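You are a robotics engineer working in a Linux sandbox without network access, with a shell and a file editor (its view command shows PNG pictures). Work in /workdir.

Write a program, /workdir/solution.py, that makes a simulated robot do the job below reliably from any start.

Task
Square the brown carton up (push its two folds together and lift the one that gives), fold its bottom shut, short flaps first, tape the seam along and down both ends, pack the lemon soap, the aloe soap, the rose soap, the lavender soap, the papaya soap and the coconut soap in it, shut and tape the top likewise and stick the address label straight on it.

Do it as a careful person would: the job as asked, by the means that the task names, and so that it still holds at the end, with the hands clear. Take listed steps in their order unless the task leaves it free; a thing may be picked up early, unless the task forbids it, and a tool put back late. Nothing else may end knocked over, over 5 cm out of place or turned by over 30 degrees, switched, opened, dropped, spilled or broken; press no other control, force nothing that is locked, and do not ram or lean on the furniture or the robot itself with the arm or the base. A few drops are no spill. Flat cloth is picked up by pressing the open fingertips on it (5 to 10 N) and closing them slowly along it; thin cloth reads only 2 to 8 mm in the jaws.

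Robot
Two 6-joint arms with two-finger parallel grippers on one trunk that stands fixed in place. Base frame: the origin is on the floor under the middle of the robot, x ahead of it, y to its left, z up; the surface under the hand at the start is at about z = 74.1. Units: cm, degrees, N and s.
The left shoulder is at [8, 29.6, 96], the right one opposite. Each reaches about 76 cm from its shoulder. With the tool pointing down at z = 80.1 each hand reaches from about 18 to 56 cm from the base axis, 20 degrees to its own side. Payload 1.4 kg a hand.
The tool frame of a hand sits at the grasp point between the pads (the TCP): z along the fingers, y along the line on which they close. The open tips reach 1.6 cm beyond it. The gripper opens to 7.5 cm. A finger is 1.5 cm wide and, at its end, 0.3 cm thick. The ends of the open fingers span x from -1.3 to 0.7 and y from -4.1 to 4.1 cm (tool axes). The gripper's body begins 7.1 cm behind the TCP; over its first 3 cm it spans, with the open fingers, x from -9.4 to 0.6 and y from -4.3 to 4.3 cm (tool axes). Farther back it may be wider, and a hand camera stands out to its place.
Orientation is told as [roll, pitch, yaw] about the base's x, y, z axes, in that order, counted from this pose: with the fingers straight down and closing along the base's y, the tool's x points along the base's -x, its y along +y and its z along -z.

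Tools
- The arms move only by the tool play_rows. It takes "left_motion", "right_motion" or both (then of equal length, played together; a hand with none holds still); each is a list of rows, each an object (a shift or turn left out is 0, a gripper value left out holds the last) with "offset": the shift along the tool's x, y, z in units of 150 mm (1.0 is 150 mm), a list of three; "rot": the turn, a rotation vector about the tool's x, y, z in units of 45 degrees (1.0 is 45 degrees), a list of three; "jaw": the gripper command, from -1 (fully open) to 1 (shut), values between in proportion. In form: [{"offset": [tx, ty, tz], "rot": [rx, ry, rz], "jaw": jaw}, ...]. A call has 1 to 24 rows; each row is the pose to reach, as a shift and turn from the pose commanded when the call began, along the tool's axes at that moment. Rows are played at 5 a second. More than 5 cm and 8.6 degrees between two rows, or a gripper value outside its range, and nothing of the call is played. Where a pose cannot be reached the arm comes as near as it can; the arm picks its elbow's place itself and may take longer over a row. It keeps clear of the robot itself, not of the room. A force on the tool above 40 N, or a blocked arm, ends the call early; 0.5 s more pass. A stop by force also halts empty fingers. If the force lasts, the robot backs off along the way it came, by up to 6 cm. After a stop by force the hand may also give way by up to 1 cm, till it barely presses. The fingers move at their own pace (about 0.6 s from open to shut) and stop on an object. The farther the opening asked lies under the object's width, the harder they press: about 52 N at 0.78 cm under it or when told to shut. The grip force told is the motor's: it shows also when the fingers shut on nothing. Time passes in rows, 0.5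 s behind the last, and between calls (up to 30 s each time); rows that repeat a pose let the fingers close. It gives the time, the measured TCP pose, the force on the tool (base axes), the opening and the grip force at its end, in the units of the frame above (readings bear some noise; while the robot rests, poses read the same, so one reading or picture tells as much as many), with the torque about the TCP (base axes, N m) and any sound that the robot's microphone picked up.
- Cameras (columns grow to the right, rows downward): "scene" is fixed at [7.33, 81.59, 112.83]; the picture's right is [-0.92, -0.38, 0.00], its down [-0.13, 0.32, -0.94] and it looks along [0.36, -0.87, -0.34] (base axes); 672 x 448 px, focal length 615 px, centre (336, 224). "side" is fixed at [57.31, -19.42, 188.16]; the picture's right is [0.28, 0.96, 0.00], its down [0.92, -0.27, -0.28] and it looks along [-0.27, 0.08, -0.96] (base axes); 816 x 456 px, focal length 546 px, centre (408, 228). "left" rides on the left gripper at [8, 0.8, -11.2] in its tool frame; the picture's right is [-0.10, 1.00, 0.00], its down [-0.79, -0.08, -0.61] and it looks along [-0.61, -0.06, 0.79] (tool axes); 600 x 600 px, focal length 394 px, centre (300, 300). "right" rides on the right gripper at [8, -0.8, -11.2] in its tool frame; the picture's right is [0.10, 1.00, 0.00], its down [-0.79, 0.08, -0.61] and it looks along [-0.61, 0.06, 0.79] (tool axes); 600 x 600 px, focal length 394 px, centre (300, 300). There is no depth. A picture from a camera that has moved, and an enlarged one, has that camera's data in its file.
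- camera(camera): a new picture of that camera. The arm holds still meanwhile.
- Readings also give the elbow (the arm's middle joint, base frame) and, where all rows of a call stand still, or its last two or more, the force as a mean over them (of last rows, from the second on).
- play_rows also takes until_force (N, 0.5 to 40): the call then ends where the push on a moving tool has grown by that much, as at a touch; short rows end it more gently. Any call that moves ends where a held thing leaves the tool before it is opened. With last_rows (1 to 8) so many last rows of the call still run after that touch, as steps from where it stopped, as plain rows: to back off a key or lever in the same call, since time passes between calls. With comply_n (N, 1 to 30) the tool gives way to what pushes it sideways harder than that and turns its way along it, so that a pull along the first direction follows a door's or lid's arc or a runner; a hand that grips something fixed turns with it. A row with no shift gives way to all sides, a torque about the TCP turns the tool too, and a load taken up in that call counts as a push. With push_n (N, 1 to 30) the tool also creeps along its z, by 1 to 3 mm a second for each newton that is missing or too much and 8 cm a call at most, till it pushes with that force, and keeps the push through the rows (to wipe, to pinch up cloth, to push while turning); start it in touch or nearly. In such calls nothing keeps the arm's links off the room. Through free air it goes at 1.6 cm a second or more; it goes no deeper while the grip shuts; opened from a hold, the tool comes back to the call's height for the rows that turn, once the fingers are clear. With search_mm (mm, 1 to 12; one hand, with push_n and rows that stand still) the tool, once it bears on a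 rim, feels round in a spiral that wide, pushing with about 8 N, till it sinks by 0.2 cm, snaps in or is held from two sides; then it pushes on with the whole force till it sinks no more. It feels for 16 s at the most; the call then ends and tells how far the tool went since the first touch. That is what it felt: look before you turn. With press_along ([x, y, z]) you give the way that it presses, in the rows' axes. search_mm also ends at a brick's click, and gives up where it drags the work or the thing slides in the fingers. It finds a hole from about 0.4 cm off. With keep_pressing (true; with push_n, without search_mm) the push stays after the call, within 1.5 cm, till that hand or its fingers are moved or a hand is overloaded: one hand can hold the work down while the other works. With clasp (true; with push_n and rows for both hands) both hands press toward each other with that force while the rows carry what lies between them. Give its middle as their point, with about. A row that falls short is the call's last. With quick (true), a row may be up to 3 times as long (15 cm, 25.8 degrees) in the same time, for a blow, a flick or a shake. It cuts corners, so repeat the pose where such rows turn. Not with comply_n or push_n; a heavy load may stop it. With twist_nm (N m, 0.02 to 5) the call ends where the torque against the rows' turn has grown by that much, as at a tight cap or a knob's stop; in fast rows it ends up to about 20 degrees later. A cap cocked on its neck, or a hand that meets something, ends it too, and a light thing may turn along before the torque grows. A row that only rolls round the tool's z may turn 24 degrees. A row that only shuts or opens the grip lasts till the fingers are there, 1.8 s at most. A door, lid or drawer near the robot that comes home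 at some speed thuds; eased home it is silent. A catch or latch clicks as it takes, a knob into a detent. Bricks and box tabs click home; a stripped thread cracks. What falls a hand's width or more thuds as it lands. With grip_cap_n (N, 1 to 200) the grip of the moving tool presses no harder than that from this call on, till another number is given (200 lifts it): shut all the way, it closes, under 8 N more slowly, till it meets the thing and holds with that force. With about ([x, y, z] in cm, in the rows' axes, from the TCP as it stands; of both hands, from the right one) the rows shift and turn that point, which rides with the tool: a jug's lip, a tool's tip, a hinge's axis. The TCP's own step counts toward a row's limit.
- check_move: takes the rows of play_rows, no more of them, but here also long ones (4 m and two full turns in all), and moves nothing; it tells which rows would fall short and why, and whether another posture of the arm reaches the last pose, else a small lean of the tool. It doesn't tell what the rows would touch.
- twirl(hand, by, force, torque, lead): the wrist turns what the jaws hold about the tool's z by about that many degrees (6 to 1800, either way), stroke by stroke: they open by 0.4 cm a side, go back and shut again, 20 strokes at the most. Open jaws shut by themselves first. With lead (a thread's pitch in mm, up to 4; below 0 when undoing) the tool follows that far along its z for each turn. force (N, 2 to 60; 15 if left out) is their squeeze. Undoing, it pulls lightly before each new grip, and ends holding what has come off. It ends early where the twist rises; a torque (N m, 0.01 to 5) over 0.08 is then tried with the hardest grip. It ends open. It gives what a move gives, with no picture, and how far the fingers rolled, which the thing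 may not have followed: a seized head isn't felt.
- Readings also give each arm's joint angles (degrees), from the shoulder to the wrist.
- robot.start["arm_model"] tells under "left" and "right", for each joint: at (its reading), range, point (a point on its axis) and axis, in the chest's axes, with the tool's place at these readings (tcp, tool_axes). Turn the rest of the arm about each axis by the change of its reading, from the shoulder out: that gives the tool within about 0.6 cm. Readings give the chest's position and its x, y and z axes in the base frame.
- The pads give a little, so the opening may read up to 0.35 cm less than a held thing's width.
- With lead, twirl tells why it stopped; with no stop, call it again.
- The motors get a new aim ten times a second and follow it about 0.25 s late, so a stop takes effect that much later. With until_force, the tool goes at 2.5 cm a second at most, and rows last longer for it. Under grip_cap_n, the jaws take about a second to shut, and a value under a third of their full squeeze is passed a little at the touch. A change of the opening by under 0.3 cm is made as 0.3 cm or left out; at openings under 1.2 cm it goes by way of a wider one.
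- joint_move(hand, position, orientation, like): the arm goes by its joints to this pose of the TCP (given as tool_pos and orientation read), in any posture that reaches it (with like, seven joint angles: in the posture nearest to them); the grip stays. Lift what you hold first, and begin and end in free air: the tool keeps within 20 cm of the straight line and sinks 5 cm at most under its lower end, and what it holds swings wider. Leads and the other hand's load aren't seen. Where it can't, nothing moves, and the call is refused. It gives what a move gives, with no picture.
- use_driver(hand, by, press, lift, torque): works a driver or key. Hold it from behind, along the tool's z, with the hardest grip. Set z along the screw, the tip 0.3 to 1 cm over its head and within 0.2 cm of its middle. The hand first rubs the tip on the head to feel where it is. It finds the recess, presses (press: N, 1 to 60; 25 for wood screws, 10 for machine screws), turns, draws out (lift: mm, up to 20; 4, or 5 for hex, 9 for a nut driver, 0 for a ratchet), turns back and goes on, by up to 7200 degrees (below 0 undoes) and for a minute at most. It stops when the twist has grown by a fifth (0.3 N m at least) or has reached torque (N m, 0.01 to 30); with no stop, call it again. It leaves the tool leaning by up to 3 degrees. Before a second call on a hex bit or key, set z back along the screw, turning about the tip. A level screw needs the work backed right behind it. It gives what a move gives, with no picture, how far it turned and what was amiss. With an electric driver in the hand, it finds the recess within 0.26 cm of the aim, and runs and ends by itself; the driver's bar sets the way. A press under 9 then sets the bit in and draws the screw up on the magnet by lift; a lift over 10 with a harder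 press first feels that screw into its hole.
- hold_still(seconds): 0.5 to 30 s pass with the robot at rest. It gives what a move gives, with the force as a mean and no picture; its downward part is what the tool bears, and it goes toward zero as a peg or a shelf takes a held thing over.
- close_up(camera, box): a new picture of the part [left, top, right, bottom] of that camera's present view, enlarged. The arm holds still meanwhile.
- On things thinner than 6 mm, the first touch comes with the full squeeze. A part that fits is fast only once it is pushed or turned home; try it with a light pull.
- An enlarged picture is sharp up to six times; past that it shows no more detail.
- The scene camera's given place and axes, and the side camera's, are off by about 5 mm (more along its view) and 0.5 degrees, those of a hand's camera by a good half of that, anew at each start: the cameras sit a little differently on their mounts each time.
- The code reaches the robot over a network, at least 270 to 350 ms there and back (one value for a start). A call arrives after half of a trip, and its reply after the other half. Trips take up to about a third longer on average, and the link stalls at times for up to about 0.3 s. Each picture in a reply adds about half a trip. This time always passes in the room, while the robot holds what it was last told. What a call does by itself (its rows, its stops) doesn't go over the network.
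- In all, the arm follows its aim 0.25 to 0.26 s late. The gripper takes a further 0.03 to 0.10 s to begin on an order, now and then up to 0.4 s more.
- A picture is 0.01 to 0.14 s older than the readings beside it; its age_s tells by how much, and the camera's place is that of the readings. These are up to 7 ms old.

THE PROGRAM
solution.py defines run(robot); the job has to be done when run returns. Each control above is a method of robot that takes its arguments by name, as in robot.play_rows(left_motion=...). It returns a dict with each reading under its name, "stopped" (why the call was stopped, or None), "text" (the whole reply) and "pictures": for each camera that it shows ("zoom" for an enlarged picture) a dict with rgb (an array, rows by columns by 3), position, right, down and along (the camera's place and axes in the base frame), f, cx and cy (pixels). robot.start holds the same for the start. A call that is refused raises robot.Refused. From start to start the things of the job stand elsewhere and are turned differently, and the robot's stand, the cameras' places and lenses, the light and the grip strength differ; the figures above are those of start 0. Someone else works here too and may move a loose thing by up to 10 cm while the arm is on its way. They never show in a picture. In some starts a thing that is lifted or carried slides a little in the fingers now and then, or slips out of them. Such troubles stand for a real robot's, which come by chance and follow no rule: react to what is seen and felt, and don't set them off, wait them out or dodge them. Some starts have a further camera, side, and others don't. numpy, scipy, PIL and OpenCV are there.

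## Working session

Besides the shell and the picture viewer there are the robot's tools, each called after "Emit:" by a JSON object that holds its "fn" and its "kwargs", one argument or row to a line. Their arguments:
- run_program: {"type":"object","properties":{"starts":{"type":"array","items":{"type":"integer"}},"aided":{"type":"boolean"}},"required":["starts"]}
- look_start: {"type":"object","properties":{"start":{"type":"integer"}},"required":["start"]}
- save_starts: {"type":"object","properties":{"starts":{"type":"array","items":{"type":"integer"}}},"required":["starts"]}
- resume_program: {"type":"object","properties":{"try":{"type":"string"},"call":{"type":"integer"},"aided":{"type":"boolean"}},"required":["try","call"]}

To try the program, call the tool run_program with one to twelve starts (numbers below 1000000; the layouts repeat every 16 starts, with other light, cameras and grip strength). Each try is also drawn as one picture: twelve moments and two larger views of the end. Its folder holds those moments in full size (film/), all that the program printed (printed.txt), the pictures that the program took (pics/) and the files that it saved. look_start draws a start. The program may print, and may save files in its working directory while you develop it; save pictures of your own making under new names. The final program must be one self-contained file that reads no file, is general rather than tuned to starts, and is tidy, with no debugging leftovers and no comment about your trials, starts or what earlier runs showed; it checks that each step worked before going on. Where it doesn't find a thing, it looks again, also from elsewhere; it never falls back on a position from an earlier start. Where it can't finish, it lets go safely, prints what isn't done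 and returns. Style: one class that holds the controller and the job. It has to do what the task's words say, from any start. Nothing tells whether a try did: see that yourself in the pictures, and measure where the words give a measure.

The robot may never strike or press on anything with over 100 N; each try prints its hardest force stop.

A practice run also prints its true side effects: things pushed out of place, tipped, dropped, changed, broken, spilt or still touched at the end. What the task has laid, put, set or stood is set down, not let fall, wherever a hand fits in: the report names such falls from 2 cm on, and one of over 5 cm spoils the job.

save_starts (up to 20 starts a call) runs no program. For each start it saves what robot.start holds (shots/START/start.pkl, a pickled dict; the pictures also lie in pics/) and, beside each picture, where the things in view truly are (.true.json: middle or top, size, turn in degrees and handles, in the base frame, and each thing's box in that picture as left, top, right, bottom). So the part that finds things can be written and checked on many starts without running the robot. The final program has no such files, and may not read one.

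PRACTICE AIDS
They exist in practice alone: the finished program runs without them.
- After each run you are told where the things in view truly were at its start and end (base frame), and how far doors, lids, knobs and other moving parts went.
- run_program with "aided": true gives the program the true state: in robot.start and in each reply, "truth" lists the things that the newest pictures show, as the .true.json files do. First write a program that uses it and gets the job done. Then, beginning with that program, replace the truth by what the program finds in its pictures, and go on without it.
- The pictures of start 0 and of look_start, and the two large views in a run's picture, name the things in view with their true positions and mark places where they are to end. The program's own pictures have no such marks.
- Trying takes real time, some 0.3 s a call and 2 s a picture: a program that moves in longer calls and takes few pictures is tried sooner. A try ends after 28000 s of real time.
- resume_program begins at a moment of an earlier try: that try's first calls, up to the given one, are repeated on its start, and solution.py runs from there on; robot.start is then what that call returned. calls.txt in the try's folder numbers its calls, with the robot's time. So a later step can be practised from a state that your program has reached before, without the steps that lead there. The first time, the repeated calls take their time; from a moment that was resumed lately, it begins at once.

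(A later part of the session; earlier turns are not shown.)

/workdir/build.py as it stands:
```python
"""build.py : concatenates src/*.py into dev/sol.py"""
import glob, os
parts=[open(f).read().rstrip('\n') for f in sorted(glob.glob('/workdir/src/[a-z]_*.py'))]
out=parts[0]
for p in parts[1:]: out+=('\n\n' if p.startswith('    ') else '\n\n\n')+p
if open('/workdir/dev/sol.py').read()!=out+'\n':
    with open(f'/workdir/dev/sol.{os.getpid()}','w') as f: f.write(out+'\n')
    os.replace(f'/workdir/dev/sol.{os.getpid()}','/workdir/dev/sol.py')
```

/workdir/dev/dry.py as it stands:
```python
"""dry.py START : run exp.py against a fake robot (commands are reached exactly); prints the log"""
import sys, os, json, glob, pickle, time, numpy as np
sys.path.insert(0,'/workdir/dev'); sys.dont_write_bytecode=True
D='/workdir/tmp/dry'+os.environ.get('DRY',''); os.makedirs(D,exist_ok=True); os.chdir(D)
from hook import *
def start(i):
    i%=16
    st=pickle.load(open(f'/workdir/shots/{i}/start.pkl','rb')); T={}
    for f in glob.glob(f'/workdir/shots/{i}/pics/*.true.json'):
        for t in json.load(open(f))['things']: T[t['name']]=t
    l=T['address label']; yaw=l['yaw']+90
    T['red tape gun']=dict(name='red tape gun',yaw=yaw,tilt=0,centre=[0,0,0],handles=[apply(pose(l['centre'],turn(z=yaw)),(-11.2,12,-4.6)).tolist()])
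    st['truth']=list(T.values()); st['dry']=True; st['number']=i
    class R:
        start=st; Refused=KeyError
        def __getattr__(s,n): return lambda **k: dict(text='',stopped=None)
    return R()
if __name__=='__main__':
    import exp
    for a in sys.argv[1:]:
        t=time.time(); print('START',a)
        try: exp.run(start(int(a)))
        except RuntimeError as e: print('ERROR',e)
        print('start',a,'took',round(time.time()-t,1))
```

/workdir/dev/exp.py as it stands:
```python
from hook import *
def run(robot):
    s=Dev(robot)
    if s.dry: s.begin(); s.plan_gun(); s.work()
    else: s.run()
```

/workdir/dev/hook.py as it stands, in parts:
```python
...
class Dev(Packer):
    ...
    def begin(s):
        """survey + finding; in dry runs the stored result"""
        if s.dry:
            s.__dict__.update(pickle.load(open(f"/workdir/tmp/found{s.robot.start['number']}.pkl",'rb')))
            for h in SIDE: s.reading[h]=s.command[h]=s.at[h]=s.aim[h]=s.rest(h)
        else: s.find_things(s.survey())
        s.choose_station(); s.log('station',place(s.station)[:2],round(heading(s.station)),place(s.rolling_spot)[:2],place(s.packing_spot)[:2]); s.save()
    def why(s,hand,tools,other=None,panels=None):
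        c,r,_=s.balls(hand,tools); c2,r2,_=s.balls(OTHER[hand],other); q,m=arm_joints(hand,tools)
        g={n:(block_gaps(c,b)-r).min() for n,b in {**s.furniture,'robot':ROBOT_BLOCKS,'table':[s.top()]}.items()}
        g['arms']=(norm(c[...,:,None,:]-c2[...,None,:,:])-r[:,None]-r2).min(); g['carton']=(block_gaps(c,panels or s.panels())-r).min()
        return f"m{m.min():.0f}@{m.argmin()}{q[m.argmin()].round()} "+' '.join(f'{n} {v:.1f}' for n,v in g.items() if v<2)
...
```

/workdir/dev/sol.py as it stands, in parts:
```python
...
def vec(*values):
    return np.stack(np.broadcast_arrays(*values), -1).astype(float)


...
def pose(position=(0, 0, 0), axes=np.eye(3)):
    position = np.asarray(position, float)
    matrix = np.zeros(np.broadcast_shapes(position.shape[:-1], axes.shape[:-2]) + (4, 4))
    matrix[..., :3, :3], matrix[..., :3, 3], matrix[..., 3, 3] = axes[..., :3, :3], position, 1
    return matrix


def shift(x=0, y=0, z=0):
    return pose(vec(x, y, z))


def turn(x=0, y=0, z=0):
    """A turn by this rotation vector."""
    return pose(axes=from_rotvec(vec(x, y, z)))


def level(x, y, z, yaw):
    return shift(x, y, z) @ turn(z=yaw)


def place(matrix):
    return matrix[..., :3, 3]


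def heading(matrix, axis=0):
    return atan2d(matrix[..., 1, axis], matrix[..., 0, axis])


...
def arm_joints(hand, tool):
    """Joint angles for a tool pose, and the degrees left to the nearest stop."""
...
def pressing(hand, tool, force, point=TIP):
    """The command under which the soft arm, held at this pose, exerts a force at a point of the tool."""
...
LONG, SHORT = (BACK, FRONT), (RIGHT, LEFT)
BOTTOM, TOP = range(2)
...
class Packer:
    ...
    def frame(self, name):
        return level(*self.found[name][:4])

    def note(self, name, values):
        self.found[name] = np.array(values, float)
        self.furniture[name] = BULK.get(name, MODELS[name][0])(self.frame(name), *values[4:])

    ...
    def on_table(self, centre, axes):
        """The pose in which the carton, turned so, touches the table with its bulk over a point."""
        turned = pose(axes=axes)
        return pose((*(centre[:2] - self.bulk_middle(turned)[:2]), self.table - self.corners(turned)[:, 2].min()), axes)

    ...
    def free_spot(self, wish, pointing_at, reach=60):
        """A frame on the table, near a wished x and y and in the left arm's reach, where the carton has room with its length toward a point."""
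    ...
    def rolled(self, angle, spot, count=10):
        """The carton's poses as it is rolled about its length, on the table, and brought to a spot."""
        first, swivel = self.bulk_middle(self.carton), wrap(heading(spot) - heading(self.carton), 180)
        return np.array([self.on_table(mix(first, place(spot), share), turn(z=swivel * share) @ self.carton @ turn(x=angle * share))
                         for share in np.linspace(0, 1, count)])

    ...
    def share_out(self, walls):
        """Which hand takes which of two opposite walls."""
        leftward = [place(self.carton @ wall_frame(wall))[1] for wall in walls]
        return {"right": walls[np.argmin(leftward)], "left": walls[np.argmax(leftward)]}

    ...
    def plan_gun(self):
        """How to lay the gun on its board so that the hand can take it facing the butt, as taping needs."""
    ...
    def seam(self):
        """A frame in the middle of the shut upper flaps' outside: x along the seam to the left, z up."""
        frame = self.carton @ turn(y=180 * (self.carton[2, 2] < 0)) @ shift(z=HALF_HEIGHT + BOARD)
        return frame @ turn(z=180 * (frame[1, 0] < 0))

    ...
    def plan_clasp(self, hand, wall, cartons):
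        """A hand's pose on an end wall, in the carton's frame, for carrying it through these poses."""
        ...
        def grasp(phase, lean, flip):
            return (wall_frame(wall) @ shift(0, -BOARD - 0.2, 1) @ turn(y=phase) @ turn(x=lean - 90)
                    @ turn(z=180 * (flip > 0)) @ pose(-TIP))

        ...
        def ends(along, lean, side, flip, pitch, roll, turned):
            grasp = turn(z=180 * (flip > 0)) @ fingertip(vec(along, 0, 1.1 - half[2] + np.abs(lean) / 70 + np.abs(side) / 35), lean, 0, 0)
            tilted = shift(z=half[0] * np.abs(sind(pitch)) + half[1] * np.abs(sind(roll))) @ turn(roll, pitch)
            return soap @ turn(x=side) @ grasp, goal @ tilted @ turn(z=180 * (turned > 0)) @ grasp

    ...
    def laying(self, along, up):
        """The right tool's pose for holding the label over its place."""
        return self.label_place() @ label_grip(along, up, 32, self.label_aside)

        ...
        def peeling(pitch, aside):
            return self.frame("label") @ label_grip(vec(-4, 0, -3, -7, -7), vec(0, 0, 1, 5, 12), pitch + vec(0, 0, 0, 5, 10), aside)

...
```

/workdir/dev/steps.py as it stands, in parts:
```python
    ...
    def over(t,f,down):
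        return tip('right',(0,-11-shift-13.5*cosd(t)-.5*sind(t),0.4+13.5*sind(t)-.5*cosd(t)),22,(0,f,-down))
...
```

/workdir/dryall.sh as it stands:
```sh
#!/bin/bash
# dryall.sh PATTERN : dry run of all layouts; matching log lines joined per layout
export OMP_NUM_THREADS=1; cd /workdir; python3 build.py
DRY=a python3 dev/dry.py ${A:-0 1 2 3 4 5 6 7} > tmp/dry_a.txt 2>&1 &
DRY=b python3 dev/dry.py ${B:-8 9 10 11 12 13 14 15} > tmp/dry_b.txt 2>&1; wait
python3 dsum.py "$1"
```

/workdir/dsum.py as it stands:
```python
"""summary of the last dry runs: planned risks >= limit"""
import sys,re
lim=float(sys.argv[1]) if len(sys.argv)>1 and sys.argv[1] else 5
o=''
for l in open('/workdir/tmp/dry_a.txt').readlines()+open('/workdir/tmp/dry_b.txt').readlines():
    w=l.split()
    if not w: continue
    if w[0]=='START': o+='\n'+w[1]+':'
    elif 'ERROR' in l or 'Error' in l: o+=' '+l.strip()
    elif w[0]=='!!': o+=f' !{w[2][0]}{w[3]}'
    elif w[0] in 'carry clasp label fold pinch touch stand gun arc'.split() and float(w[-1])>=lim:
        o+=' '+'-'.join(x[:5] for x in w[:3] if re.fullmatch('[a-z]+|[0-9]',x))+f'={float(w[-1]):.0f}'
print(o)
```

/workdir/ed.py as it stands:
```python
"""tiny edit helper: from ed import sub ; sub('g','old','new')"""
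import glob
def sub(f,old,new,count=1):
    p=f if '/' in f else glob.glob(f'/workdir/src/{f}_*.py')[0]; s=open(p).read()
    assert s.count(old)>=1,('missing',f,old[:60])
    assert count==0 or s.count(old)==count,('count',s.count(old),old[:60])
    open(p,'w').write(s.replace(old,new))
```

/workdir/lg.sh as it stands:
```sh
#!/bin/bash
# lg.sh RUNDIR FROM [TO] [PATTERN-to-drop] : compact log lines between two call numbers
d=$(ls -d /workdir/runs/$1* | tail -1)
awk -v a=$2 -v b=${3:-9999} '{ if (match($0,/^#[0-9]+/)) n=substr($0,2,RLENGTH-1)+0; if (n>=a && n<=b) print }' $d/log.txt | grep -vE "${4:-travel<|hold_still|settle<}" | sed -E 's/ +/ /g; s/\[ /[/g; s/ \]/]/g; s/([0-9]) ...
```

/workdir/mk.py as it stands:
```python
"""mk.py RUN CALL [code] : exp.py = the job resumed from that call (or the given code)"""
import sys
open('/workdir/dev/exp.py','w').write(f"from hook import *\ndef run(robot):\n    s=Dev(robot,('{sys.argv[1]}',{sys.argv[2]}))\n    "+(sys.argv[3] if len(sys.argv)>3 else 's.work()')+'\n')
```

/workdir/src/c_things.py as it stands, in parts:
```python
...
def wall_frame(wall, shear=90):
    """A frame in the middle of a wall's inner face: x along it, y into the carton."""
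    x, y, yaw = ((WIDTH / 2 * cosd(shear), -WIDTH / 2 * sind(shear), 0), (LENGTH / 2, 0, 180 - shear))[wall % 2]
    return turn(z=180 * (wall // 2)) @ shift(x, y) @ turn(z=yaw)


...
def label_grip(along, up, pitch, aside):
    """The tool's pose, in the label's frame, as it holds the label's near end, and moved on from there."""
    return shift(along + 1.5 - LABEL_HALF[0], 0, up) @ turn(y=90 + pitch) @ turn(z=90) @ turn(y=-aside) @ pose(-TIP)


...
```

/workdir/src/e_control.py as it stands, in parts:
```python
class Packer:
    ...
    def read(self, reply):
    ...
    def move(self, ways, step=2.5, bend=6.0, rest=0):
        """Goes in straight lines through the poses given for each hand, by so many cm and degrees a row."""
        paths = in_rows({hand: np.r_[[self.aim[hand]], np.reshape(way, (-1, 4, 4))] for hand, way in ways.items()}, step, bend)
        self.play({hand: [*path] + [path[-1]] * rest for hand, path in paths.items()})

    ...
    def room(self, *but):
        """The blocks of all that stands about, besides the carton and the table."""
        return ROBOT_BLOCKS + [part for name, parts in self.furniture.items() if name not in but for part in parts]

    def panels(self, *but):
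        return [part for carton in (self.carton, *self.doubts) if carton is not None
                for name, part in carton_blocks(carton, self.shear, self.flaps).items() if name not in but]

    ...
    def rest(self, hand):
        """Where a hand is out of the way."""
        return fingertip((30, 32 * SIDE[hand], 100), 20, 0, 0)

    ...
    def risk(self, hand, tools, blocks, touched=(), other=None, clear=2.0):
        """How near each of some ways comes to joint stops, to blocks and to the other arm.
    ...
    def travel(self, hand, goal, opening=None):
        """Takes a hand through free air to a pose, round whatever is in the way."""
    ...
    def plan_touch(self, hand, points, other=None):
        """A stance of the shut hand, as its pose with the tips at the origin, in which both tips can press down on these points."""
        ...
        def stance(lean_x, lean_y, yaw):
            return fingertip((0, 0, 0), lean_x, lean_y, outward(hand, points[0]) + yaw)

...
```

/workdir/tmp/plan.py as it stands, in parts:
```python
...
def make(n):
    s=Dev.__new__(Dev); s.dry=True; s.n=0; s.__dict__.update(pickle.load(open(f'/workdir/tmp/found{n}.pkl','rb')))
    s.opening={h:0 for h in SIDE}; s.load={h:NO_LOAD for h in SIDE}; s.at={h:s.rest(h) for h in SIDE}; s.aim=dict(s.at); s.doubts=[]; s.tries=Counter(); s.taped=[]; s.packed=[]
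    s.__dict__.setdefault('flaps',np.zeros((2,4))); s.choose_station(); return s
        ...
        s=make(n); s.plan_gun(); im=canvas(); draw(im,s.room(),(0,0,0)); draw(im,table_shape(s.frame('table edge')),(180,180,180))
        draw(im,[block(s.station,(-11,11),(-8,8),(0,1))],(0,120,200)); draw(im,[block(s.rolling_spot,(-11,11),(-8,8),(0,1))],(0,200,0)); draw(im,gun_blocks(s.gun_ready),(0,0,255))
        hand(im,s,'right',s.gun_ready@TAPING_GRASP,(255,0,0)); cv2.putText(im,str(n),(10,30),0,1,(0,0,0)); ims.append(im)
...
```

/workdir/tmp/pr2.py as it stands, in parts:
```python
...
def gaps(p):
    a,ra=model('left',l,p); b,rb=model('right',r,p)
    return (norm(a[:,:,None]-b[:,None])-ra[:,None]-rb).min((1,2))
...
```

View /workdir/tmp/m.png

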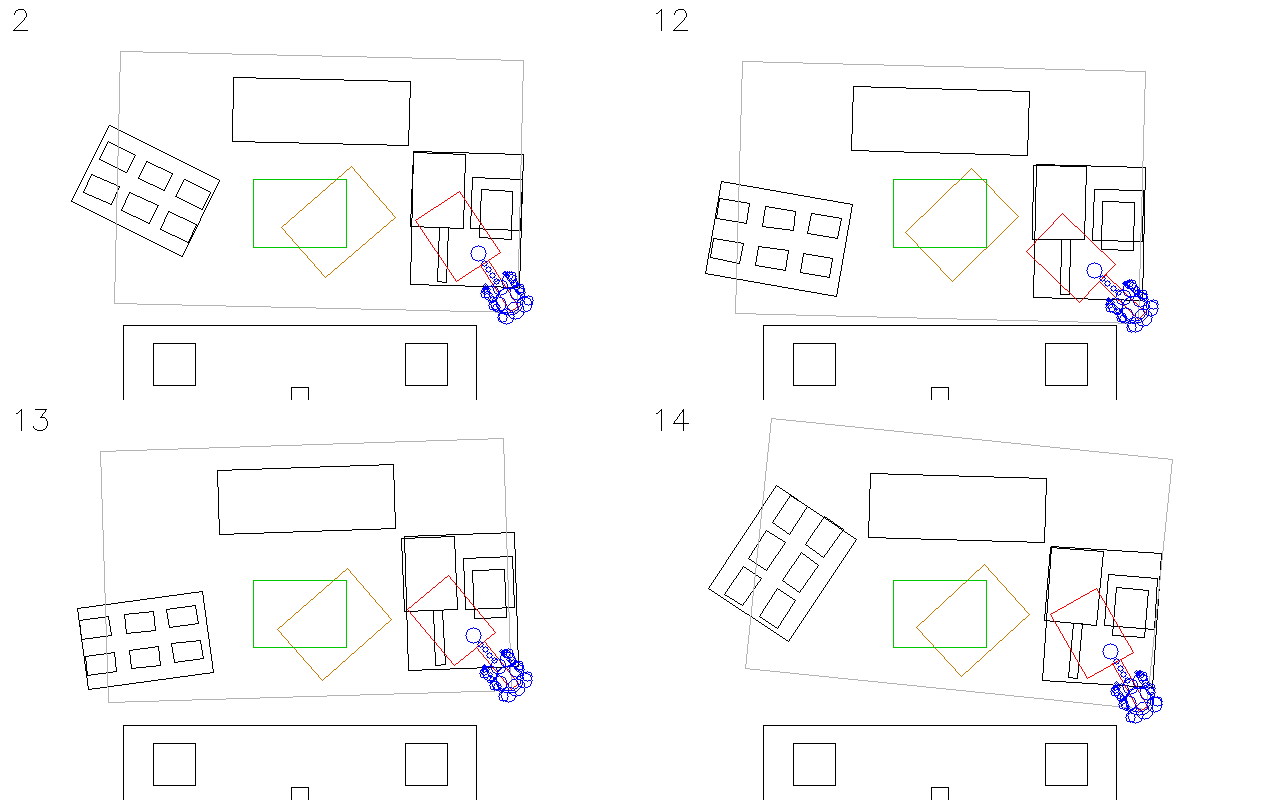

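```bash
cd /workdir && cat > tmp/e1.py <<'EOF'
import sys; sys.path.insert(0,'/workdir')
from ed import sub
sub('i','[ROLL + (0, 2, -3.3), ROLL + (2, 0, -3.3), (0, 0, -3.3)]','ROLL + vec((0, 0, -5), (3, -3, 0), -3.3)')
sub('i','(-14, 4)','(-20, 4)')
sub('e','def plan_touch(self, hand, points, other=None):','def plan_touch(self, hand, points, force, other):')
sub('e','''            return (self.risk(hand, pose(points) @ stance(*values), self.room(), self.panels(), other)
                    + lopsided**2 +''','''            tools = pose(points) @ stance(*values)
            strained = np.maximum(8 - arm_joints(hand, pressing(hand, tools, force))[1].min(-1), 0)
            return (self.risk(hand, tools, self.room(), self.panels(), other) + (strained / 2)**2
                    + lopsided**2 +''')
sub('g','(0, 12 * SIDE[hand], 1.5)), self.rest(OTHER[hand]))','(0, 12 * SIDE[hand], 1.5)), -6 * Z, self.rest(OTHER[hand]))')
sub('i','self.plan_touch("left", spot, self','self.plan_touch("left", spot, 5 * self.seam()[:3, 0] - 17 * Z, self')
sub('l','(-4, -2, 2)]), self.laying','(-4, -2, 2)]), -6 * Z, self.laying')
EOF
python3 tmp/e1.py; python3 tmp/plan.py 2 12 13 14; cat > tmp/k5.py <<'EOF'
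from plan import *
for n in (12,2):
    s=make(n); s.shear=90; s.flaps[:]=90; s.carton=s.station@shift(z=5.46); s.opening['right']=3.5
    for aside in (0,15,30,45):
        s.label_aside=aside; print(n,aside,s.why('right',s.laying(vec(2,0,-7),vec(10,1,6)),s.rest('left')[None]),'||',
           *[s.why('right',s.frame("label") @ label_grip(vec(-4, 0, -3, -7, -7), vec(0, 0, 1, 5, 12), p + vec(0, 0, 0, 5, 10), aside),s.rest('left')[None])+' |' for p in (26,50)])
EOF
cd tmp; python3 k5.py
```

```text
gun [ -8.  -16.8  57.2  12.4] 4.3
2 | m43@0[ -8.  17. 132.  19.  89.  -6.] gun 0.6 tool board 0.7 table 1.9 carton 1.9 | m19@0[-44.  15. 135.  33.  78. -99.] tool board 0.7 table 1.9 carton 1.9 | m44@0[-58.  20. 131.  32.  84.  67.] tool board 0.6 table 1.8 carton 1.8
gun [ -7.9 -14.9  56.7  14.7] 1.8
12 | m32@0[  0.  10. 143.  12.  90.   1.] gun 0.9 tool board 0.8 | m23@0[-39.   5. 149.  28.  75. -95.] tool board 0.8 robot 1.8 | m29@0[-55.  10. 146.  26.  84.  69.] tool board 0.7 robot 1.5 table 1.9 carton 1.9
gun [ -3.6 -17.2  57.9  21.6] 6.1
13 | m42@0[ -6.  19. 133.   7.  87.  -8.] gun 1.1 tool board 0.7 table 1.9 carton 1.9 | m20@0[-37.  29. 115.  39.  69. -98.] label 1.5 tool board 0.7 table 1.9 carton 1.9 | m42@0[-44.  32. 114.  36.  84.  76.] tool board 0.6 table 1.8 carton 1.8
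gun [ -8.  -17.8  61.6  15.4] 4.5
14 | m41@0[ -5.  16. 134.  15.  90.   0.] gun 0.9 tool board 0.9 | m17@0[ -44.   14.  136.   33.   75. -101.] tool board 0.9 | m42@0[-56.  19. 133.  31.  84.  67.] tool board 0.7 table 1.9 carton 1.9
12 0 m-44@2[  7.  74.  25. 125.  48. -55.] carton -0.6 || m5@0[-62.  16. 170. -50.  38.  52.] label 0.9 robot 1.9 | m20@0[-51.  -4. 155.   0.  61.  48.] label 0.3 |
12 15 m-29@2[  3.  71.  25. 117.  38. -50.] carton -0.6 || m-7@0[-54.  28. 182. -90.  58.  66.] label 0.9 robot -3.3 | m9@0[-41. -16. 166. -11.  79.  60.] label 0.3 robot 1.8 |
12 30 m2@2[ -1.  51.  62.  86.  29. -39.] carton -0.7 || m-60@0[ -35.   72.  188. -148.   89.   76.] label 0.8 robot -5.9 | m2@0[-25. -21. 173. -19. 103.  71.] label 0.2 robot -0.1 |
12 45 m20@2[ -3.  34.  93.  46.  22. -17.] carton -0.7 || m-61@0[ -10.   76.  186. -149.  127.   85.] label 0.8 robot -5.0 | m1@0[ -8. -13. 174. -25. 131.  84.] label 0.2 robot 0.6 |
2 0 m-42@2[  1.  73.  25. 128.  49. -58.] carton -0.5 || m16@0[-61.  18. 159. -44.  40.  54.] label 0.9 | m31@0[-52.   5. 144.   2.  61.  48.] label 0.3 |
2 15 m-33@2[ -3.  71.  25. 121.  40. -53.] carton -0.6 || m4@0[-54.  19. 171. -71.  58.  66.] label 0.9 robot 1.0 | m19@0[-44.  -5. 156. -12.  77.  58.] label 0.3 |
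2 30 m-4@2[ -6.  52.  60.  92.  30. -45.] carton -0.7 || m-8@0[-41.  30. 179. -96.  84.  74.] label 0.8 robot -2.7 | m12@0[-32.  -9. 163. -23.  99.  67.] label 0.2 |
2 45 m20@2[ -9.  36.  90.  57.  22. -26.] carton -0.7 || m-22@0[ -23.   41.  179. -110.  116.   80.] label 0.8 robot -3.8 | m8@0[-19.  -4. 167. -32. 123.  75.] label 0.2 |
```

```bash
cd /workdir && cat > tmp/e1.py <<'EOF'
import sys; sys.path.insert(0,'/workdir')
from ed import sub
sub('l','self.seam() @ shift(y=3.6)','self.seam() @ shift(3, 3.6)')
sub('l','[peeling(pitch, aside), self.laying(vec(2, 0, -7), vec(10, 1, 6))]','[peeling(pitch, aside), self.laying(vec(2, 0, -4), vec(10, 1, 2))]')
sub('l','-6 * Z, self.laying(vec(2, 0, -7), vec(10, 1, 6))','-6 * Z, self.laying(vec(2, 0, -8), vec(10, 1, 8))')
sub('l','''        self.move({"right": self.laying(-7, 6)}, step=1.5)
''','''        self.move({"right": self.laying(-4, 4)})
        self.travel("right", self.rest("right"))
''')
sub('l','[(22, 50), (0, 45)]','[(22, 55), (0, 45)]')
EOF
python3 tmp/e1.py; sed -i 's/vec(2,0,-7),vec(10,1,6)/vec(2,0,-4),vec(10,1,2)/; s/(0,15,30,45)/(15,22,30)/; s/in (26,50)/in (40,55)/' tmp/k5.py; cd tmp; python3 k5.py
```

```text
12 15 m-2@2[  9.  57.  60.  90.  35. -42.] carton -0.6 || m1@0[-46. -11. 174. -32.  70.  61.] label 0.5 robot -1.5 | m13@0[-38. -15. 162.  -3.  83.  60.] label 0.2 |
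12 22 m12@2[  7.  50.  74.  76.  31. -36.] carton -0.6 || m-3@0[-39. -13. 178. -38.  82.  66.] label 0.5 robot -3.0 | m10@0[-32. -19. 165.  -7.  93.  65.] label 0.2 |
12 30 m25@1[ 10.  36. 101.  43.  27. -17.] carton -0.6 || m-7@0[-29. -12. 182. -45.  98.  72.] label 0.5 robot -3.2 | m7@0[-23. -20. 168. -10. 106.  71.] label 0.2 robot 1.9 |
2 15 m-5@2[  3.  57.  61.  93.  37. -46.] carton -0.6 || m11@0[-49.  -1. 164. -31.  69.  60.] label 0.5 | m24@0[-42.  -5. 151.  -4.  81.  58.] label 0.2 |
2 22 m7@2[  1.  49.  74.  81.  33. -41.] carton -0.6 || m7@0[-43.  -3. 168. -38.  79.  65.] label 0.5 robot 1.5 | m20@0[-37.  -7. 155.  -8.  90.  62.] label 0.2 |
2 30 m22@2[ -1.  42.  87.  66.  28. -34.] carton -0.6 || m3@0[-36.  -3. 172. -45.  93.  69.] label 0.5 robot 0.3 | m16@0[-31.  -9. 159. -14. 102.  67.] label 0.2 |
```

```bash
cd /workdir && cat > tmp/e1.py <<'EOF'
import sys; sys.path.insert(0,'/workdir')
from ed import sub
sub('j',"self.log('clasp', hand, values,","self.log('clasp', hand, self.why(hand, cartons @ pose(-gaps[:, None] * wall_frame(wall)[:3, 1]) @ grasp(*values), self.rest(OTHER[hand])[None], panels), values,")
EOF
python3 tmp/e1.py; A=12 B=13 ./dryall.sh 4; grep -hE "^(clasp|label|touch)" tmp/dry_[ab].txt | awk '$NF>2'; grep -m1 STEP runs/075_start44/log.txt; grep -h "^label" runs/07[45]*/log.txt
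```

```text
12: !a0.2 touch-left=5 !l-1.2 clasp-right=24 clasp-right=36 carry-rose=8 carry-laven=9 !a0.5 label=4
13: gun=6 !a0.2 touch-left=7 !l-1.6 clasp-left=10 carry-rose=8 carry-laven=8 !a0.5
touch left [-24.3 -42.   96. ] 5.3
clasp right m4@11[ 3. 67. 51. 84. 44.  4.] gun -1.0 carton -0.1 [-64.9  45.   -1. ] 23.8
clasp right m12@0[ 12.  29. 155. -76.  69.   4.] tool board 0.4 gun -2.2 table 1.5 carton -0.2 [-160.7   57.3   -0.9] 36.1
touch left [-13.  -41.2 110. ] 2.6
label [55.  21.6] 4.0
touch left [-25.5 -42.  100.2] 6.6
clasp left m4@10[10. 65. 53. 84. 51. 11.] lemon 0.2 carton -0.2 [151.1  55.7   1. ] 9.8
touch left [-19.7 -37.2 105. ] 2.4
label [34.3 22.3] 2.9
#61 STEP open_tube
label [22.  29.5] 2.6
label [35.2 29.8] 3.3
```

```bash
cd /workdir && cat > tmp/k6.py <<'EOF'
from plan import *
for n in map(int,sys.argv[1:]):
    s=make(n); s.plan_gun(); s.note('gun',(*place(s.gun_ready),heading(s.gun_ready))); s.shear=90; s.flaps[BOTTOM]=90
    out=[]; s.log=lambda *a: out.append(round(a[-1]))
    for spot in [(42,0,90),(42,3,90),(42,-3,90),(45,1,90),(44,1,105),(42,2,110),(40,2,75)]:
        out.clear(); s.carton=s.on_table(place(s.station),s.station@turn(x=180)); S=level(spot[0],spot[1],s.table,spot[2])
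        for k in range(2):
            c=s.rolled(90,S); c=np.array([c[0],*(shift(z=1.8)@c),c[-1]])
            for h,w in s.share_out(SHORT).items(): s.plan_clasp(h,w,c)
            s.carton=c[-1]
        print(n,spot,out,end=' | ')
    print()
EOF
cd tmp; export OMP_NUM_THREADS=1; (python3 k6.py 12 3 > a.txt & python3 k6.py 13 14 > b.txt; wait); cat a.txt b.txt
```

```text
gun [ -8.  -14.9  56.5  14.1] 1.8
12 (42, 0, 90) [0, 52, 36, 1] | 12 (42, 3, 90) [0, 52, 4, 6] | 12 (42, -3, 90) [0, 52, 66, 0] | 12 (45, 1, 90) [1, 49, 4, 4] | 12 (44, 1, 105) [134, 8, 47, 0] | 12 (42, 2, 110) [142, 0, 76, 0] | 12 (40, 2, 75) [0, 51, 0, 29] | 
gun [ -4.5 -16.2  51.   19.2] 5.0
3 (42, 0, 90) [25, 36, 0, 0] | 3 (42, 3, 90) [21, 36, 0, 0] | 3 (42, -3, 90) [30, 36, 4, 0] | 3 (45, 1, 90) [53, 35, 2, 0] | 3 (44, 1, 105) [237, 13, 63, 0] | 3 (42, 2, 110) [244, 1, 110, 0] | 3 (40, 2, 75) [2, 36, 5, 7] | 
gun [ -3.7 -17.   56.7  19.4] 6.2
13 (42, 0, 90) [23, 33, 0, 10] | 13 (42, 3, 90) [19, 33, 0, 18] | 13 (42, -3, 90) [27, 33, 1, 0] | 13 (45, 1, 90) [48, 32, 0, 17] | 13 (44, 1, 105) [236, 8, 59, 0] | 13 (42, 2, 110) [244, 1, 105, 0] | 13 (40, 2, 75) [0, 33, 0, 39] | 
gun [ -8.  -17.8  61.3  15.2] 4.5
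14 (42, 0, 90) [0, 24, 4, 0] | 14 (42, 3, 90) [0, 24, 0, 0] | 14 (42, -3, 90) [0, 24, 35, 0] | 14 (45, 1, 90) [1, 24, 0, 1] | 14 (44, 1, 105) [137, 6, 58, 0] | 14 (42, 2, 110) [144, 0, 54, 0] | 14 (40, 2, 75) [0, 24, 0, 8] | 
```

```bash
cd /workdir && cat > tmp/e1.py <<'EOF'
import sys; sys.path.insert(0,'/workdir')
from ed import sub
sub('g','''    def free_spot(self, wish, pointing_at, reach=60):
        """A frame on the table, near a wished x and y and in the left arm's reach, where the carton has room with its length toward a point."""
        outline = vec(*np.meshgrid(np.linspace(-11.5, 11.5, 5), np.linspace(-8.5, 8.5, 3)), 0.6).reshape(-1, 3)
''','''    def free_spot(self, wish, pointing_at, reach=60, spare=0):
        """A frame on the table, near a wished x and y and within reach of the left shoulder, where the carton has room.

        Its length is turned toward a point, and has so much to spare at both ends.
        """
        outline = vec(*np.meshgrid(np.linspace(-11.5, 11.5, 5), np.linspace(-8.5, 8.5, 3)), 0.6).reshape(-1, 3)
        outline = np.r_[outline, outline * vec(1 + spare / 11.5, 0.7, 7)]
''')
sub('g','''        self.rolling_spot = self.free_spot((42, 0), (42, 100))
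''','')
sub('j','''    def plan_clasp(''','''    def rolling_spot(self):
        return self.free_spot((42, 0), (42, 100), spare=11)

    def plan_clasp(''')
sub('j','self.rolled(angle, self.rolling_spot)','self.rolled(angle, self.rolling_spot())')
sub('m','self.rolling_spot,','self.rolling_spot(),')
EOF
python3 tmp/e1.py; sed -i 's/place(s.rolling_spot)\[:2\],//' dev/hook.py; sed -i 's/s.rolling_spot,/s.rolling_spot(),/' tmp/plan.py; cat > tmp/k6.py <<'EOF'
from plan import *
for n in map(int,sys.argv[1:]):
    s=make(n); out=[]; s.log=lambda *a: out.append(round(a[-1])); s.plan_gun(); s.note('gun',(*place(s.gun_ready),heading(s.gun_ready))); s.shear=90; s.flaps[BOTTOM]=90
    s.carton=s.on_table(place(s.station),s.station@turn(x=180)); S=s.rolling_spot()
    for k in (0,90,90):
        c=s.rolled(k,S); c=np.array([c[0],*(shift(z=1.8)@c),c[-1]])
        for h,w in s.share_out(SHORT).items(): s.plan_clasp(h,w,c)
        s.carton=c[-1]
    print(n,place(S)[:2],out,end=' | ')
EOF
cd tmp; export OMP_NUM_THREADS=1; (python3 k6.py 0 1 2 3 4 5 6 7 > a.txt & python3 k6.py 8 9 10 11 12 13 14 15 > b.txt; wait); cat a.txt b.txt; grep -A1 '!! margin' dry_a.txt | head -4
```

```text
0 [42.4 -3.9] [0, 0, 0, 6, 0, 6, 2] | 1 [42. -0.] [0, 0, 0, 0, 0, 0, 0] | 2 [44.  -2.7] [4, 0, 0, 19, 0, 5, 0] | 3 [43.9  3.5] [5, 0, 0, 0, 0, 1, 0] | 4 [42.  0.] [0, 0, 0, 0, 0, 0, 0] | 5 [32.6 -0.3] [0, 0, 0, 1, 0, 0, 0] | 6 [40.7 -7.1] [0, 0, 0, 0, 0, 1, 0] | 7 [42.  0.] [0, 0, 0, 0, 0, 0, 0] | 8 [42.  0.] [4, 0, 0, 0, 0, 0, 0] | 9 [36.9 -5. ] [0, 0, 0, 3, 0, 3, 0] | 10 [35.1 -2.7] [0, 0, 0, 3, 0, 7, 0] | 11 [40.  -6.8] [0, 0, 0, 0, 0, 0, 0] | 12 [43.7 -1. ] [2, 0, 0, 36, 0, 33, 1] | 13 [41.4 -1.7] [6, 0, 0, 0, 0, 0, 2] | 14 [42.  0.] [5, 0, 0, 2, 0, 4, 0] | 15 [39.9 -1.7] [0, 0, 0, 0, 0, 0, 0] |   !!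 margin left -1.2 [14.1 43.  65.1 89.2 43.9 63.3]
#202 t0 tape<attempt |L [39.7 6.3 98.6] q[14. 43. 65. 89. 44. 63.]  
```

```bash
cd /workdir && cat > tmp/e1.py <<'EOF'
import sys; sys.path.insert(0,'/workdir')
from ed import sub
sub('g','''    def free_spot(self, wish, pointing_at, reach=60, spare=0):
        """A frame on the table, near a wished x and y and within reach of the left shoulder, where the carton has room.

        Its length is turned toward a point, and has so much to spare at both ends.
        """
''','''    def free_spot(self, wish, pointing_at, reach=60):
        """A frame on the table, near a wished x and y and in the left arm's reach, where the carton has room with its length toward a point."""
''')
sub('g','''        outline = np.r_[outline, outline * vec(1 + spare / 11.5, 0.7, 7)]
''','')
sub('j','''    def rolling_spot(self):
        return self.free_spot((42, 0), (42, 100), spare=11)
''','''    @cached_property
    def rolling_spot(self):
        """Where the hands have the most room for rolling the carton over."""
        def risk(spot):
            cartons = np.array([self.on_table(place(spot), spot @ turn(x=angle)) for angle in range(180, 361, 45)])
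            return sum(self.plan_clasp(hand, wall, quarter)[1]
                       for hand, wall in (("left", LEFT), ("right", RIGHT)) for quarter in (cartons[:3], cartons[2:]))

        return min((self.free_spot((x, y), (x, 100)) for x in (39, 42) for y in (-4, 0, 4)), key=risk)
''')
sub('j','''for carrying it through these poses."""''','''for carrying it through these poses, and its risk."""')
sub('j','''        return grasp(*values)
''','''        return grasp(*values), risk
''')
sub('j','self.plan_clasp(hand, wall, cartons) for','self.plan_clasp(hand, wall, cartons)[0] for')
sub('j','self.rolled(angle, self.rolling_spot())','self.rolled(angle, self.rolling_spot)')
sub('m','self.rolling_spot(),','self.rolling_spot,')
sub('a','from itertools','from functools import cached_property\nfrom itertools')
sub('i','shift(z=2) @ holder @ shift(z=-3)]','shift(z=2) @ holder @ shift(z=-1.5)]')
EOF
python3 tmp/e1.py; sed -i 's/rolling_spot()/rolling_spot/' tmp/plan.py tmp/k6.py
cd tmp; export OMP_NUM_THREADS=1; time (python3 k6.py 0 1 2 3 4 5 6 7 > a.txt & python3 k6.py 8 9 10 11 12 13 14 15 > b.txt; wait); cat a.txt b.txt
```

```text
  File "/workdir/tmp/e1.py", line 28
    ''')
    ^
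SyntaxError: unterminated triple-quoted string literal (detected at line 33)
Traceback (most recent call last):
  File "/workdir/tmp/k6.py", line 6, in <module>
    c=s.rolled(k,S); c=np.array([c[0],*(shift(z=1.8)@c),c[-1]])
  File "/workdir/dev/sol.py", line 1165, in rolled
    first, swivel = self.bulk_middle(self.carton), wrap(heading(spot) - heading(self.carton), 180)
                                                        ~~~~~~~^^^^^^
  File "/workdir/dev/sol.py", line 89, in heading
    return atan2d(matrix[..., 1, axis], matrix[..., 0, axis])
                  ~~~~~~^^^^^^^^^^^^^^
TypeError: 'method' object is not subscriptable
Traceback (most recent call last):
  File "/workdir/tmp/k6.py", line 6, in <module>
    c=s.rolled(k,S); c=np.array([c[0],*(shift(z=1.8)@c),c[-1]])
  File "/workdir/dev/sol.py", line 1165, in rolled
    first, swivel = self.bulk_middle(self.carton), wrap(heading(spot) - heading(self.carton), 180)
                                                        ~~~~~~~^^^^^^
  File "/workdir/dev/sol.py", line 89, in heading
    return atan2d(matrix[..., 1, axis], matrix[..., 0, axis])
                  ~~~~~~^^^^^^^^^^^^^^
TypeError: 'method' object is not subscriptable

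real	0m0.635s
user	0m1.089s
sys	0m0.119s
```

```bash
cd /workdir && python3 - <<'EOF'
t=open('tmp/e1.py').read()
import re
lines=[l if not l.startswith("sub('j','''for carrying it") else "sub('j','for carrying it through these poses.','for carrying it through these poses, and its risk.')" for l in t.split('\n')]
open('tmp/e1.py','w').write('\n'.join(lines))
EOF
python3 tmp/e1.py
cd tmp; export OMP_NUM_THREADS=1; time (python3 k6.py 0 1 2 3 4 5 6 7 > a.txt & python3 k6.py 8 9 10 11 12 13 14 15 > b.txt; wait); cat a.txt b.txt
```

```text
0 [38.1 -4.2] [0, 0, 0, 0, 0, 0, 0, 0, 0, 0, 0, 0, 0, 0, 2, 0, 2, 0, 2, 0, 2, 0, 1, 0, 1, 0, 0, 0, 0, 0, 0] | 1 [39. -0.] [0, 0, 0, 0, 0, 0, 0, 0, 0, 0, 0, 0, 0, 0, 0, 0, 0, 0, 0, 0, 0, 0, 0, 0, 0, 0, 0, 0, 0, 0, 0] | 2 [39.  4.] [4, 0, 0, 1, 3, 0, 0, 0, 0, 0, 0, 0, 0, 0, 0, 4, 20, 0, 0, 0, 1, 0, 1, 0, 0, 0, 0, 0, 0, 0, 0] | 3 [42.  4.] [5, 0, 0, 0, 7, 0, 0, 0, 1, 0, 0, 0, 0, 0, 0, 0, 3, 0, 0, 0, 0, 0, 0, 0, 0, 0, 0, 0, 0, 0, 0] | 4 [39.  0.] [0, 0, 0, 0, 0, 0, 0, 0, 0, 0, 0, 0, 0, 0, 0, 0, 0, 0, 0, 0, 0, 0, 1, 0, 0, 0, 0, 0, 0, 0, 0] | 5 [32.9 -4.2] [0, 0, 0, 0, 0, 0, 0, 0, 0, 0, 0, 0, 0, 0, 0, 0, 1, 0, 0, 1, 0, 0, 0, 0, 0, 0, 0, 0, 0, 0, 0] | 6 [42.  0.] [0, 0, 0, 0, 0, 0, 0, 0, 0, 0, 0, 0, 0, 0, 0, 0, 0, 0, 0, 0, 0, 0, 0, 0, 0, 0, 0, 0, 0, 0, 0] | 7 [39.  4.] [0, 0, 0, 0, 1, 0, 0, 0, 0, 0, 0, 0, 0, 0, 0, 0, 1, 0, 0, 0, 0, 0, 0, 0, 0, 0, 0, 0, 0, 0, 0] | 8 [39.  4.] [4, 0, 0, 0, 1, 0, 0, 0, 0, 0, 0, 0, 0, 0, 0, 0, 1, 0, 0, 0, 0, 0, 0, 0, 0, 0, 0, 0, 0, 0, 0] | 9 [43.   1.3] [0, 0, 0, 0, 1, 0, 0, 0, 1, 0, 0, 0, 0, 0, 0, 0, 1, 0, 0, 0, 0, 0, 0, 0, 0, 0, 0, 0, 0, 0, 0] | 10 [39. -4.] [0, 0, 0, 0, 0, 0, 0, 0, 0, 0, 2, 0, 0, 0, 0, 0, 0, 0, 2, 0, 0, 4, 8, 1, 1, 0, 0, 0, 0, 0, 0] | 11 [39.5 -7.8] [0, 0, 0, 0, 0, 0, 0, 0, 0, 0, 0, 0, 1, 0, 0,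 0, 0, 0, 0, 0, 0, 0, 0, 0, 0, 0, 0, 0, 0, 0, 0] | 12 [39.  4.] [2, 0, 0, 9, 28, 0, 0, 4, 24, 0, 4, 0, 4, 0, 0, 9, 23, 0, 1, 20, 25, 2, 5, 4, 1, 0, 0, 1, 0, 9, 4] | 13 [39. -4.] [6, 0, 0, 0, 0, 0, 0, 0, 0, 0, 0, 0, 0, 0, 0, 0, 1, 0, 5, 0, 0, 1, 11, 0, 0, 0, 0, 0, 0, 0, 0] | 14 [39.  4.] [4, 0, 0, 2, 6, 0, 0, 0, 1, 0, 0, 0, 0, 0, 0, 8, 28, 0, 0, 1, 3, 0, 0, 0, 0, 0, 0, 0, 0, 0, 0] | 15 [39.  4.] [0, 0, 0, 0, 1, 0, 0, 0, 0, 0, 0, 0, 0, 0, 0, 0, 1, 0, 0, 0, 0, 0, 0, 0, 0, 0, 0, 0, 0, 0, 0] | 
real	0m53.504s
user	1m35.297s
sys	0m9.453s
```

```bash
cd /workdir; CUT=170 ./lg.sh 075_start40 555 640 "hold_still|travel<|FIT" | sed -E 's/ t[0-9]+ / /; s/<attempt//'
```

```text
#559 steer<pack |L [37.9 -0.4 99.4] e[-0.2 0.2 0.7] F[0 0 -1] w5.1 
#560 settle<steer |L [38 -0.6 98.3] e[-0.2 0.3 0.3] F[0 0 0] w5.1 
#561 settle<steer |L [38.1 -0.7 98.3] e[-0.2 0.2 0] F[-1 0 -2] w5.1 
#562 steer<pack |L [37.3 0.1 85.5] e[0 0 0.3] F[-2 2 -1] w5.1 
 !! margin left 0.1 [44.1 67 36.2 79.8 89.9 -2.5]
#563 steer<pack |L [39.1 -1.9 83] e[0 -0.1 0.2] F[-2 3 -1] w5.1 
#564 steer<pack |L [40.4 0.5 80.4] e[-0.5 -0.4 -0.3] F[2 -1 0] w5.1 
#565 settle<steer |L [40.9 1.2 80.4] e[-0.4 -0.1 -0.6] F[1 -2 -1] w5.1 
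#566 settle<steer |L [40.9 1.3 80.4] e[-0.4 0.2 -0.9] F[0 0 -2] w5.1 
#567 steer<pack |L [40.7 1.4 79.9] e[-0.5 0.3 1.7] F[-2 1 7] w5.1 
#568 settle<steer |L [40.7 1.5 79.5] e[-0.6 0.8 3.5] F[-1 1 12] w5.1 
#569 settle<steer |L [40.7 1.4 79.5] e[-0.4 0.8 3.7] F[-1 2 12] w5.1 
 !! margin left 0.9 [44 66.1 37.6 79.3 90.1 -2.5]
#570 pack |L [38.1 -0.6 98.2] e[0 0 -0.4] F[0 -1 -1] w5.1 
#570 TROUBLE something holds the hand up
#570 STEP recover
#571 withdraw<free_hand |R [28 -32.4 106.5] e[-0.1 0 -0.2] F[0 1 -1] w0.0 
#572 withdraw<free_hand |L [36.6 0.9 104.9] e[0 0 -0.8] F[-1 1 -3] w5.1 
#574 set_down<carry_to |L [45.9 50.5 79.7] e[0.3 0 0.7] F[0 0 -1] w5.1 
#575 settle<set_down |L [45.4 50.2 78.8] e[0.2 -0.2 0.5] F[-2 -1 -1] w5.1 
#576 set_down<carry_to |L [45.6 50.5 77] e[0.3 0 1.4] F[0 0 3] w5.1 
#577 set_down<carry_to |L [45.6 50.4 77] e[0.1 -0.1 0.6] F[1 -1 3] w5.1 
#578 grip<set_down |L [45.6 50.4 76.8] e[0 -0.1 0.3] F[1 0 0] w7.2 
#579 set_down<carry_to |L [45.3 50.3 83] e[-0.3 -0.2 -1] F[0 0 0] w7.2 
#580 SEEK rose [43.7 49.3 76.7 31.1 5] q0.97 err[-0.3 0.1 0.3] 0.1
#586 STEP pack rose
carry rose [2.7 6.2 7.9 -0.7 -4.9 -8.4 0.8] 13.1
#589 SEEK rose [43.6 49.4 76.7 30.3 4.9] q0.99 err[-0.3 0.3 0.3] -0.7
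#590 steer<pick_up |L [45.9 50.4 80.3] e[0.2 0 0.7] F[1 0 0] w6.9 
#591 settle<steer |L [45.6 50.2 79.3] e[0.1 -0.2 0.4] F[0 1 0] w6.9 
#592 settle<steer |L [45.5 50.4 79.4] e[-0.1 -0.2 0.1] F[-1 -2 0] w6.9 
#593 steer<pick_up |L [46 50.5 78.3] e[0.4 -0.1 0.7] F[1 0 0] w6.9 
#594 settle<steer |L [45.7 50.4 77.7] e[0.4 0 0.6] F[0 0 0] w6.9 
#595 pick_up<take_soap |L [45.6 50.4 76.6] e[0.3 0 0.6] F[0 0 1] w6.9 
#596 grip<pick_up |L [45.5 50.3 76.5] e[0.2 -0.1 0.4] F[0 0 0] w0.0 
#596 TROUBLE the fingers missed the rose
#596 STEP recover
#597 withdraw<free_hand |R [28.1 -32.2 106.4] e[0 0 -0.2] F[0 0 0] w0.0 
#598 withdraw<free_hand |L [45 49.5 83.4] e[-0.4 0 -1] F[-1 1 -1] w0.0 
#604 STEP pack rose
carry rose [2.7 -1.5 -4.2 -0.5 2.8 -7.4 0.4] 12.4
#607 SEEK rose [35.7 53.5 76.7 29.8 4.9] q1.00 err[-0.2 0 0.3] 0.8
#607 TROUBLE the rose has moved
#607 STEP recover
#608 withdraw<free_hand |R [28.1 -32.2 106.4] e[-0.1 -0.1 -0.2] F[0 1 -1] w0.0 
#609 withdraw<free_hand |L [44.1 49.9 88.8] e[0 -0.3 -0.7] F[1 0 0] w6.9 
#615 STEP pack rose
carry rose [2.7 -10 6.4 -0.7 9.6 -7.8 0.6] 10.2
#618 SEEK rose [35.5 53.7 76.7 29.2 4.9] q0.98 err[-0.4 0.1 0.3] 0.2
#619 steer<pick_up |L [38.3 54.8 80.3] e[0.3 -0.1 0.6] F[1 1 0] w6.9 
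#620 settle<steer |L [37.9 54.8 79.7] e[0.3 -0.1 0.6] F[0 0 0] w6.9 
#621 steer<pick_up |L [38 54.9 78.1] e[0.2 0 0.6] F[0 0 1] w6.9 
#622 pick_up<take_soap |L [38.1 54.9 76.7] e[0.3 0 0.6] F[0 0 1] w6.9 
#623 grip<pick_up |L [38 54.9 76.6] e[0.3 0 0.5] F[0 0 2] w5.2 
#624 pick_up<take_soap |L [37.7 54.5 78.3] e[-0.3 -0.3 -0.9] F[0 0 -1] w5.2 
#625 take_soap<pack |L [37.7 54.5 83.2] e[-0.3 -0.3 -1] F[-1 0 -1] w5.2 
#630 steer<pack |L [37.9 -0.6 98.4] e[-0.1 0 -0.2] F[0 0 0] w5.2 
#631 steer<pack |L [37.1 0.4 85.7] e[-0.1 0.1 0.2] F[-1 1 -2] w5.2 
 !! margin left 1.1 [44.1 66 37.8 79.2 90.1 -2.7]
#632 steer<pack |L [39 -1.6 83.2] e[0.1 0 0.3] F[-3 1 -2] w5.2 
#633 steer<pack |L [40.4 0.6 81.1] e[-0.4 -0.2 -0.7] F[1 -2 0] w5.2 
#634 settle<steer |L [40.8 1.1 81.7] e[-0.4 0 -0.7] F[2 -2 -1] w5.2 
#635 steer<pack |L [41.1 0.7 80.1] e[0 -0.4 0.8] F[-1 0 1] w5.2 
#636 settle<steer |L [40.7 1 79.6] e[-0.1 -0.2 1.6] F[-2 1 3] w5.2 
#637 settle<steer |L [40.7 1 79.6] e[-0.2 -0.1 2.4] F[-2 3 7] w5.2 
#638 pack |L [40.7 1 79.6] e[-0.9 1 0.8] F[0 2 5] w5.2 
#639 grip<pack |L [41.7 -0.1 79.5] e[0.1 -0.1 0.7] F[0 0 1] w6.1 
 !! margin left 1.1 [44.1 66 37.8 79.2 90.1 -2.7]
#640 pack |L [38 -0.7 98.2] e[-0.1 0 -0.5] F[2 -1 2] w6.1 
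```

```bash
cd /workdir && python3 mk.py 075_start44 61 's.travel("left",s.rest("left")); c=s.carton; s.label_place=lambda: level(39.3,-5.1,s.table+10.9,134)@shift(3,3.6); s.take_label(); s.log(s.truth["address label"]); s.shot("side",place(s.at["right"]),12)'
```

```text
(no output)
```

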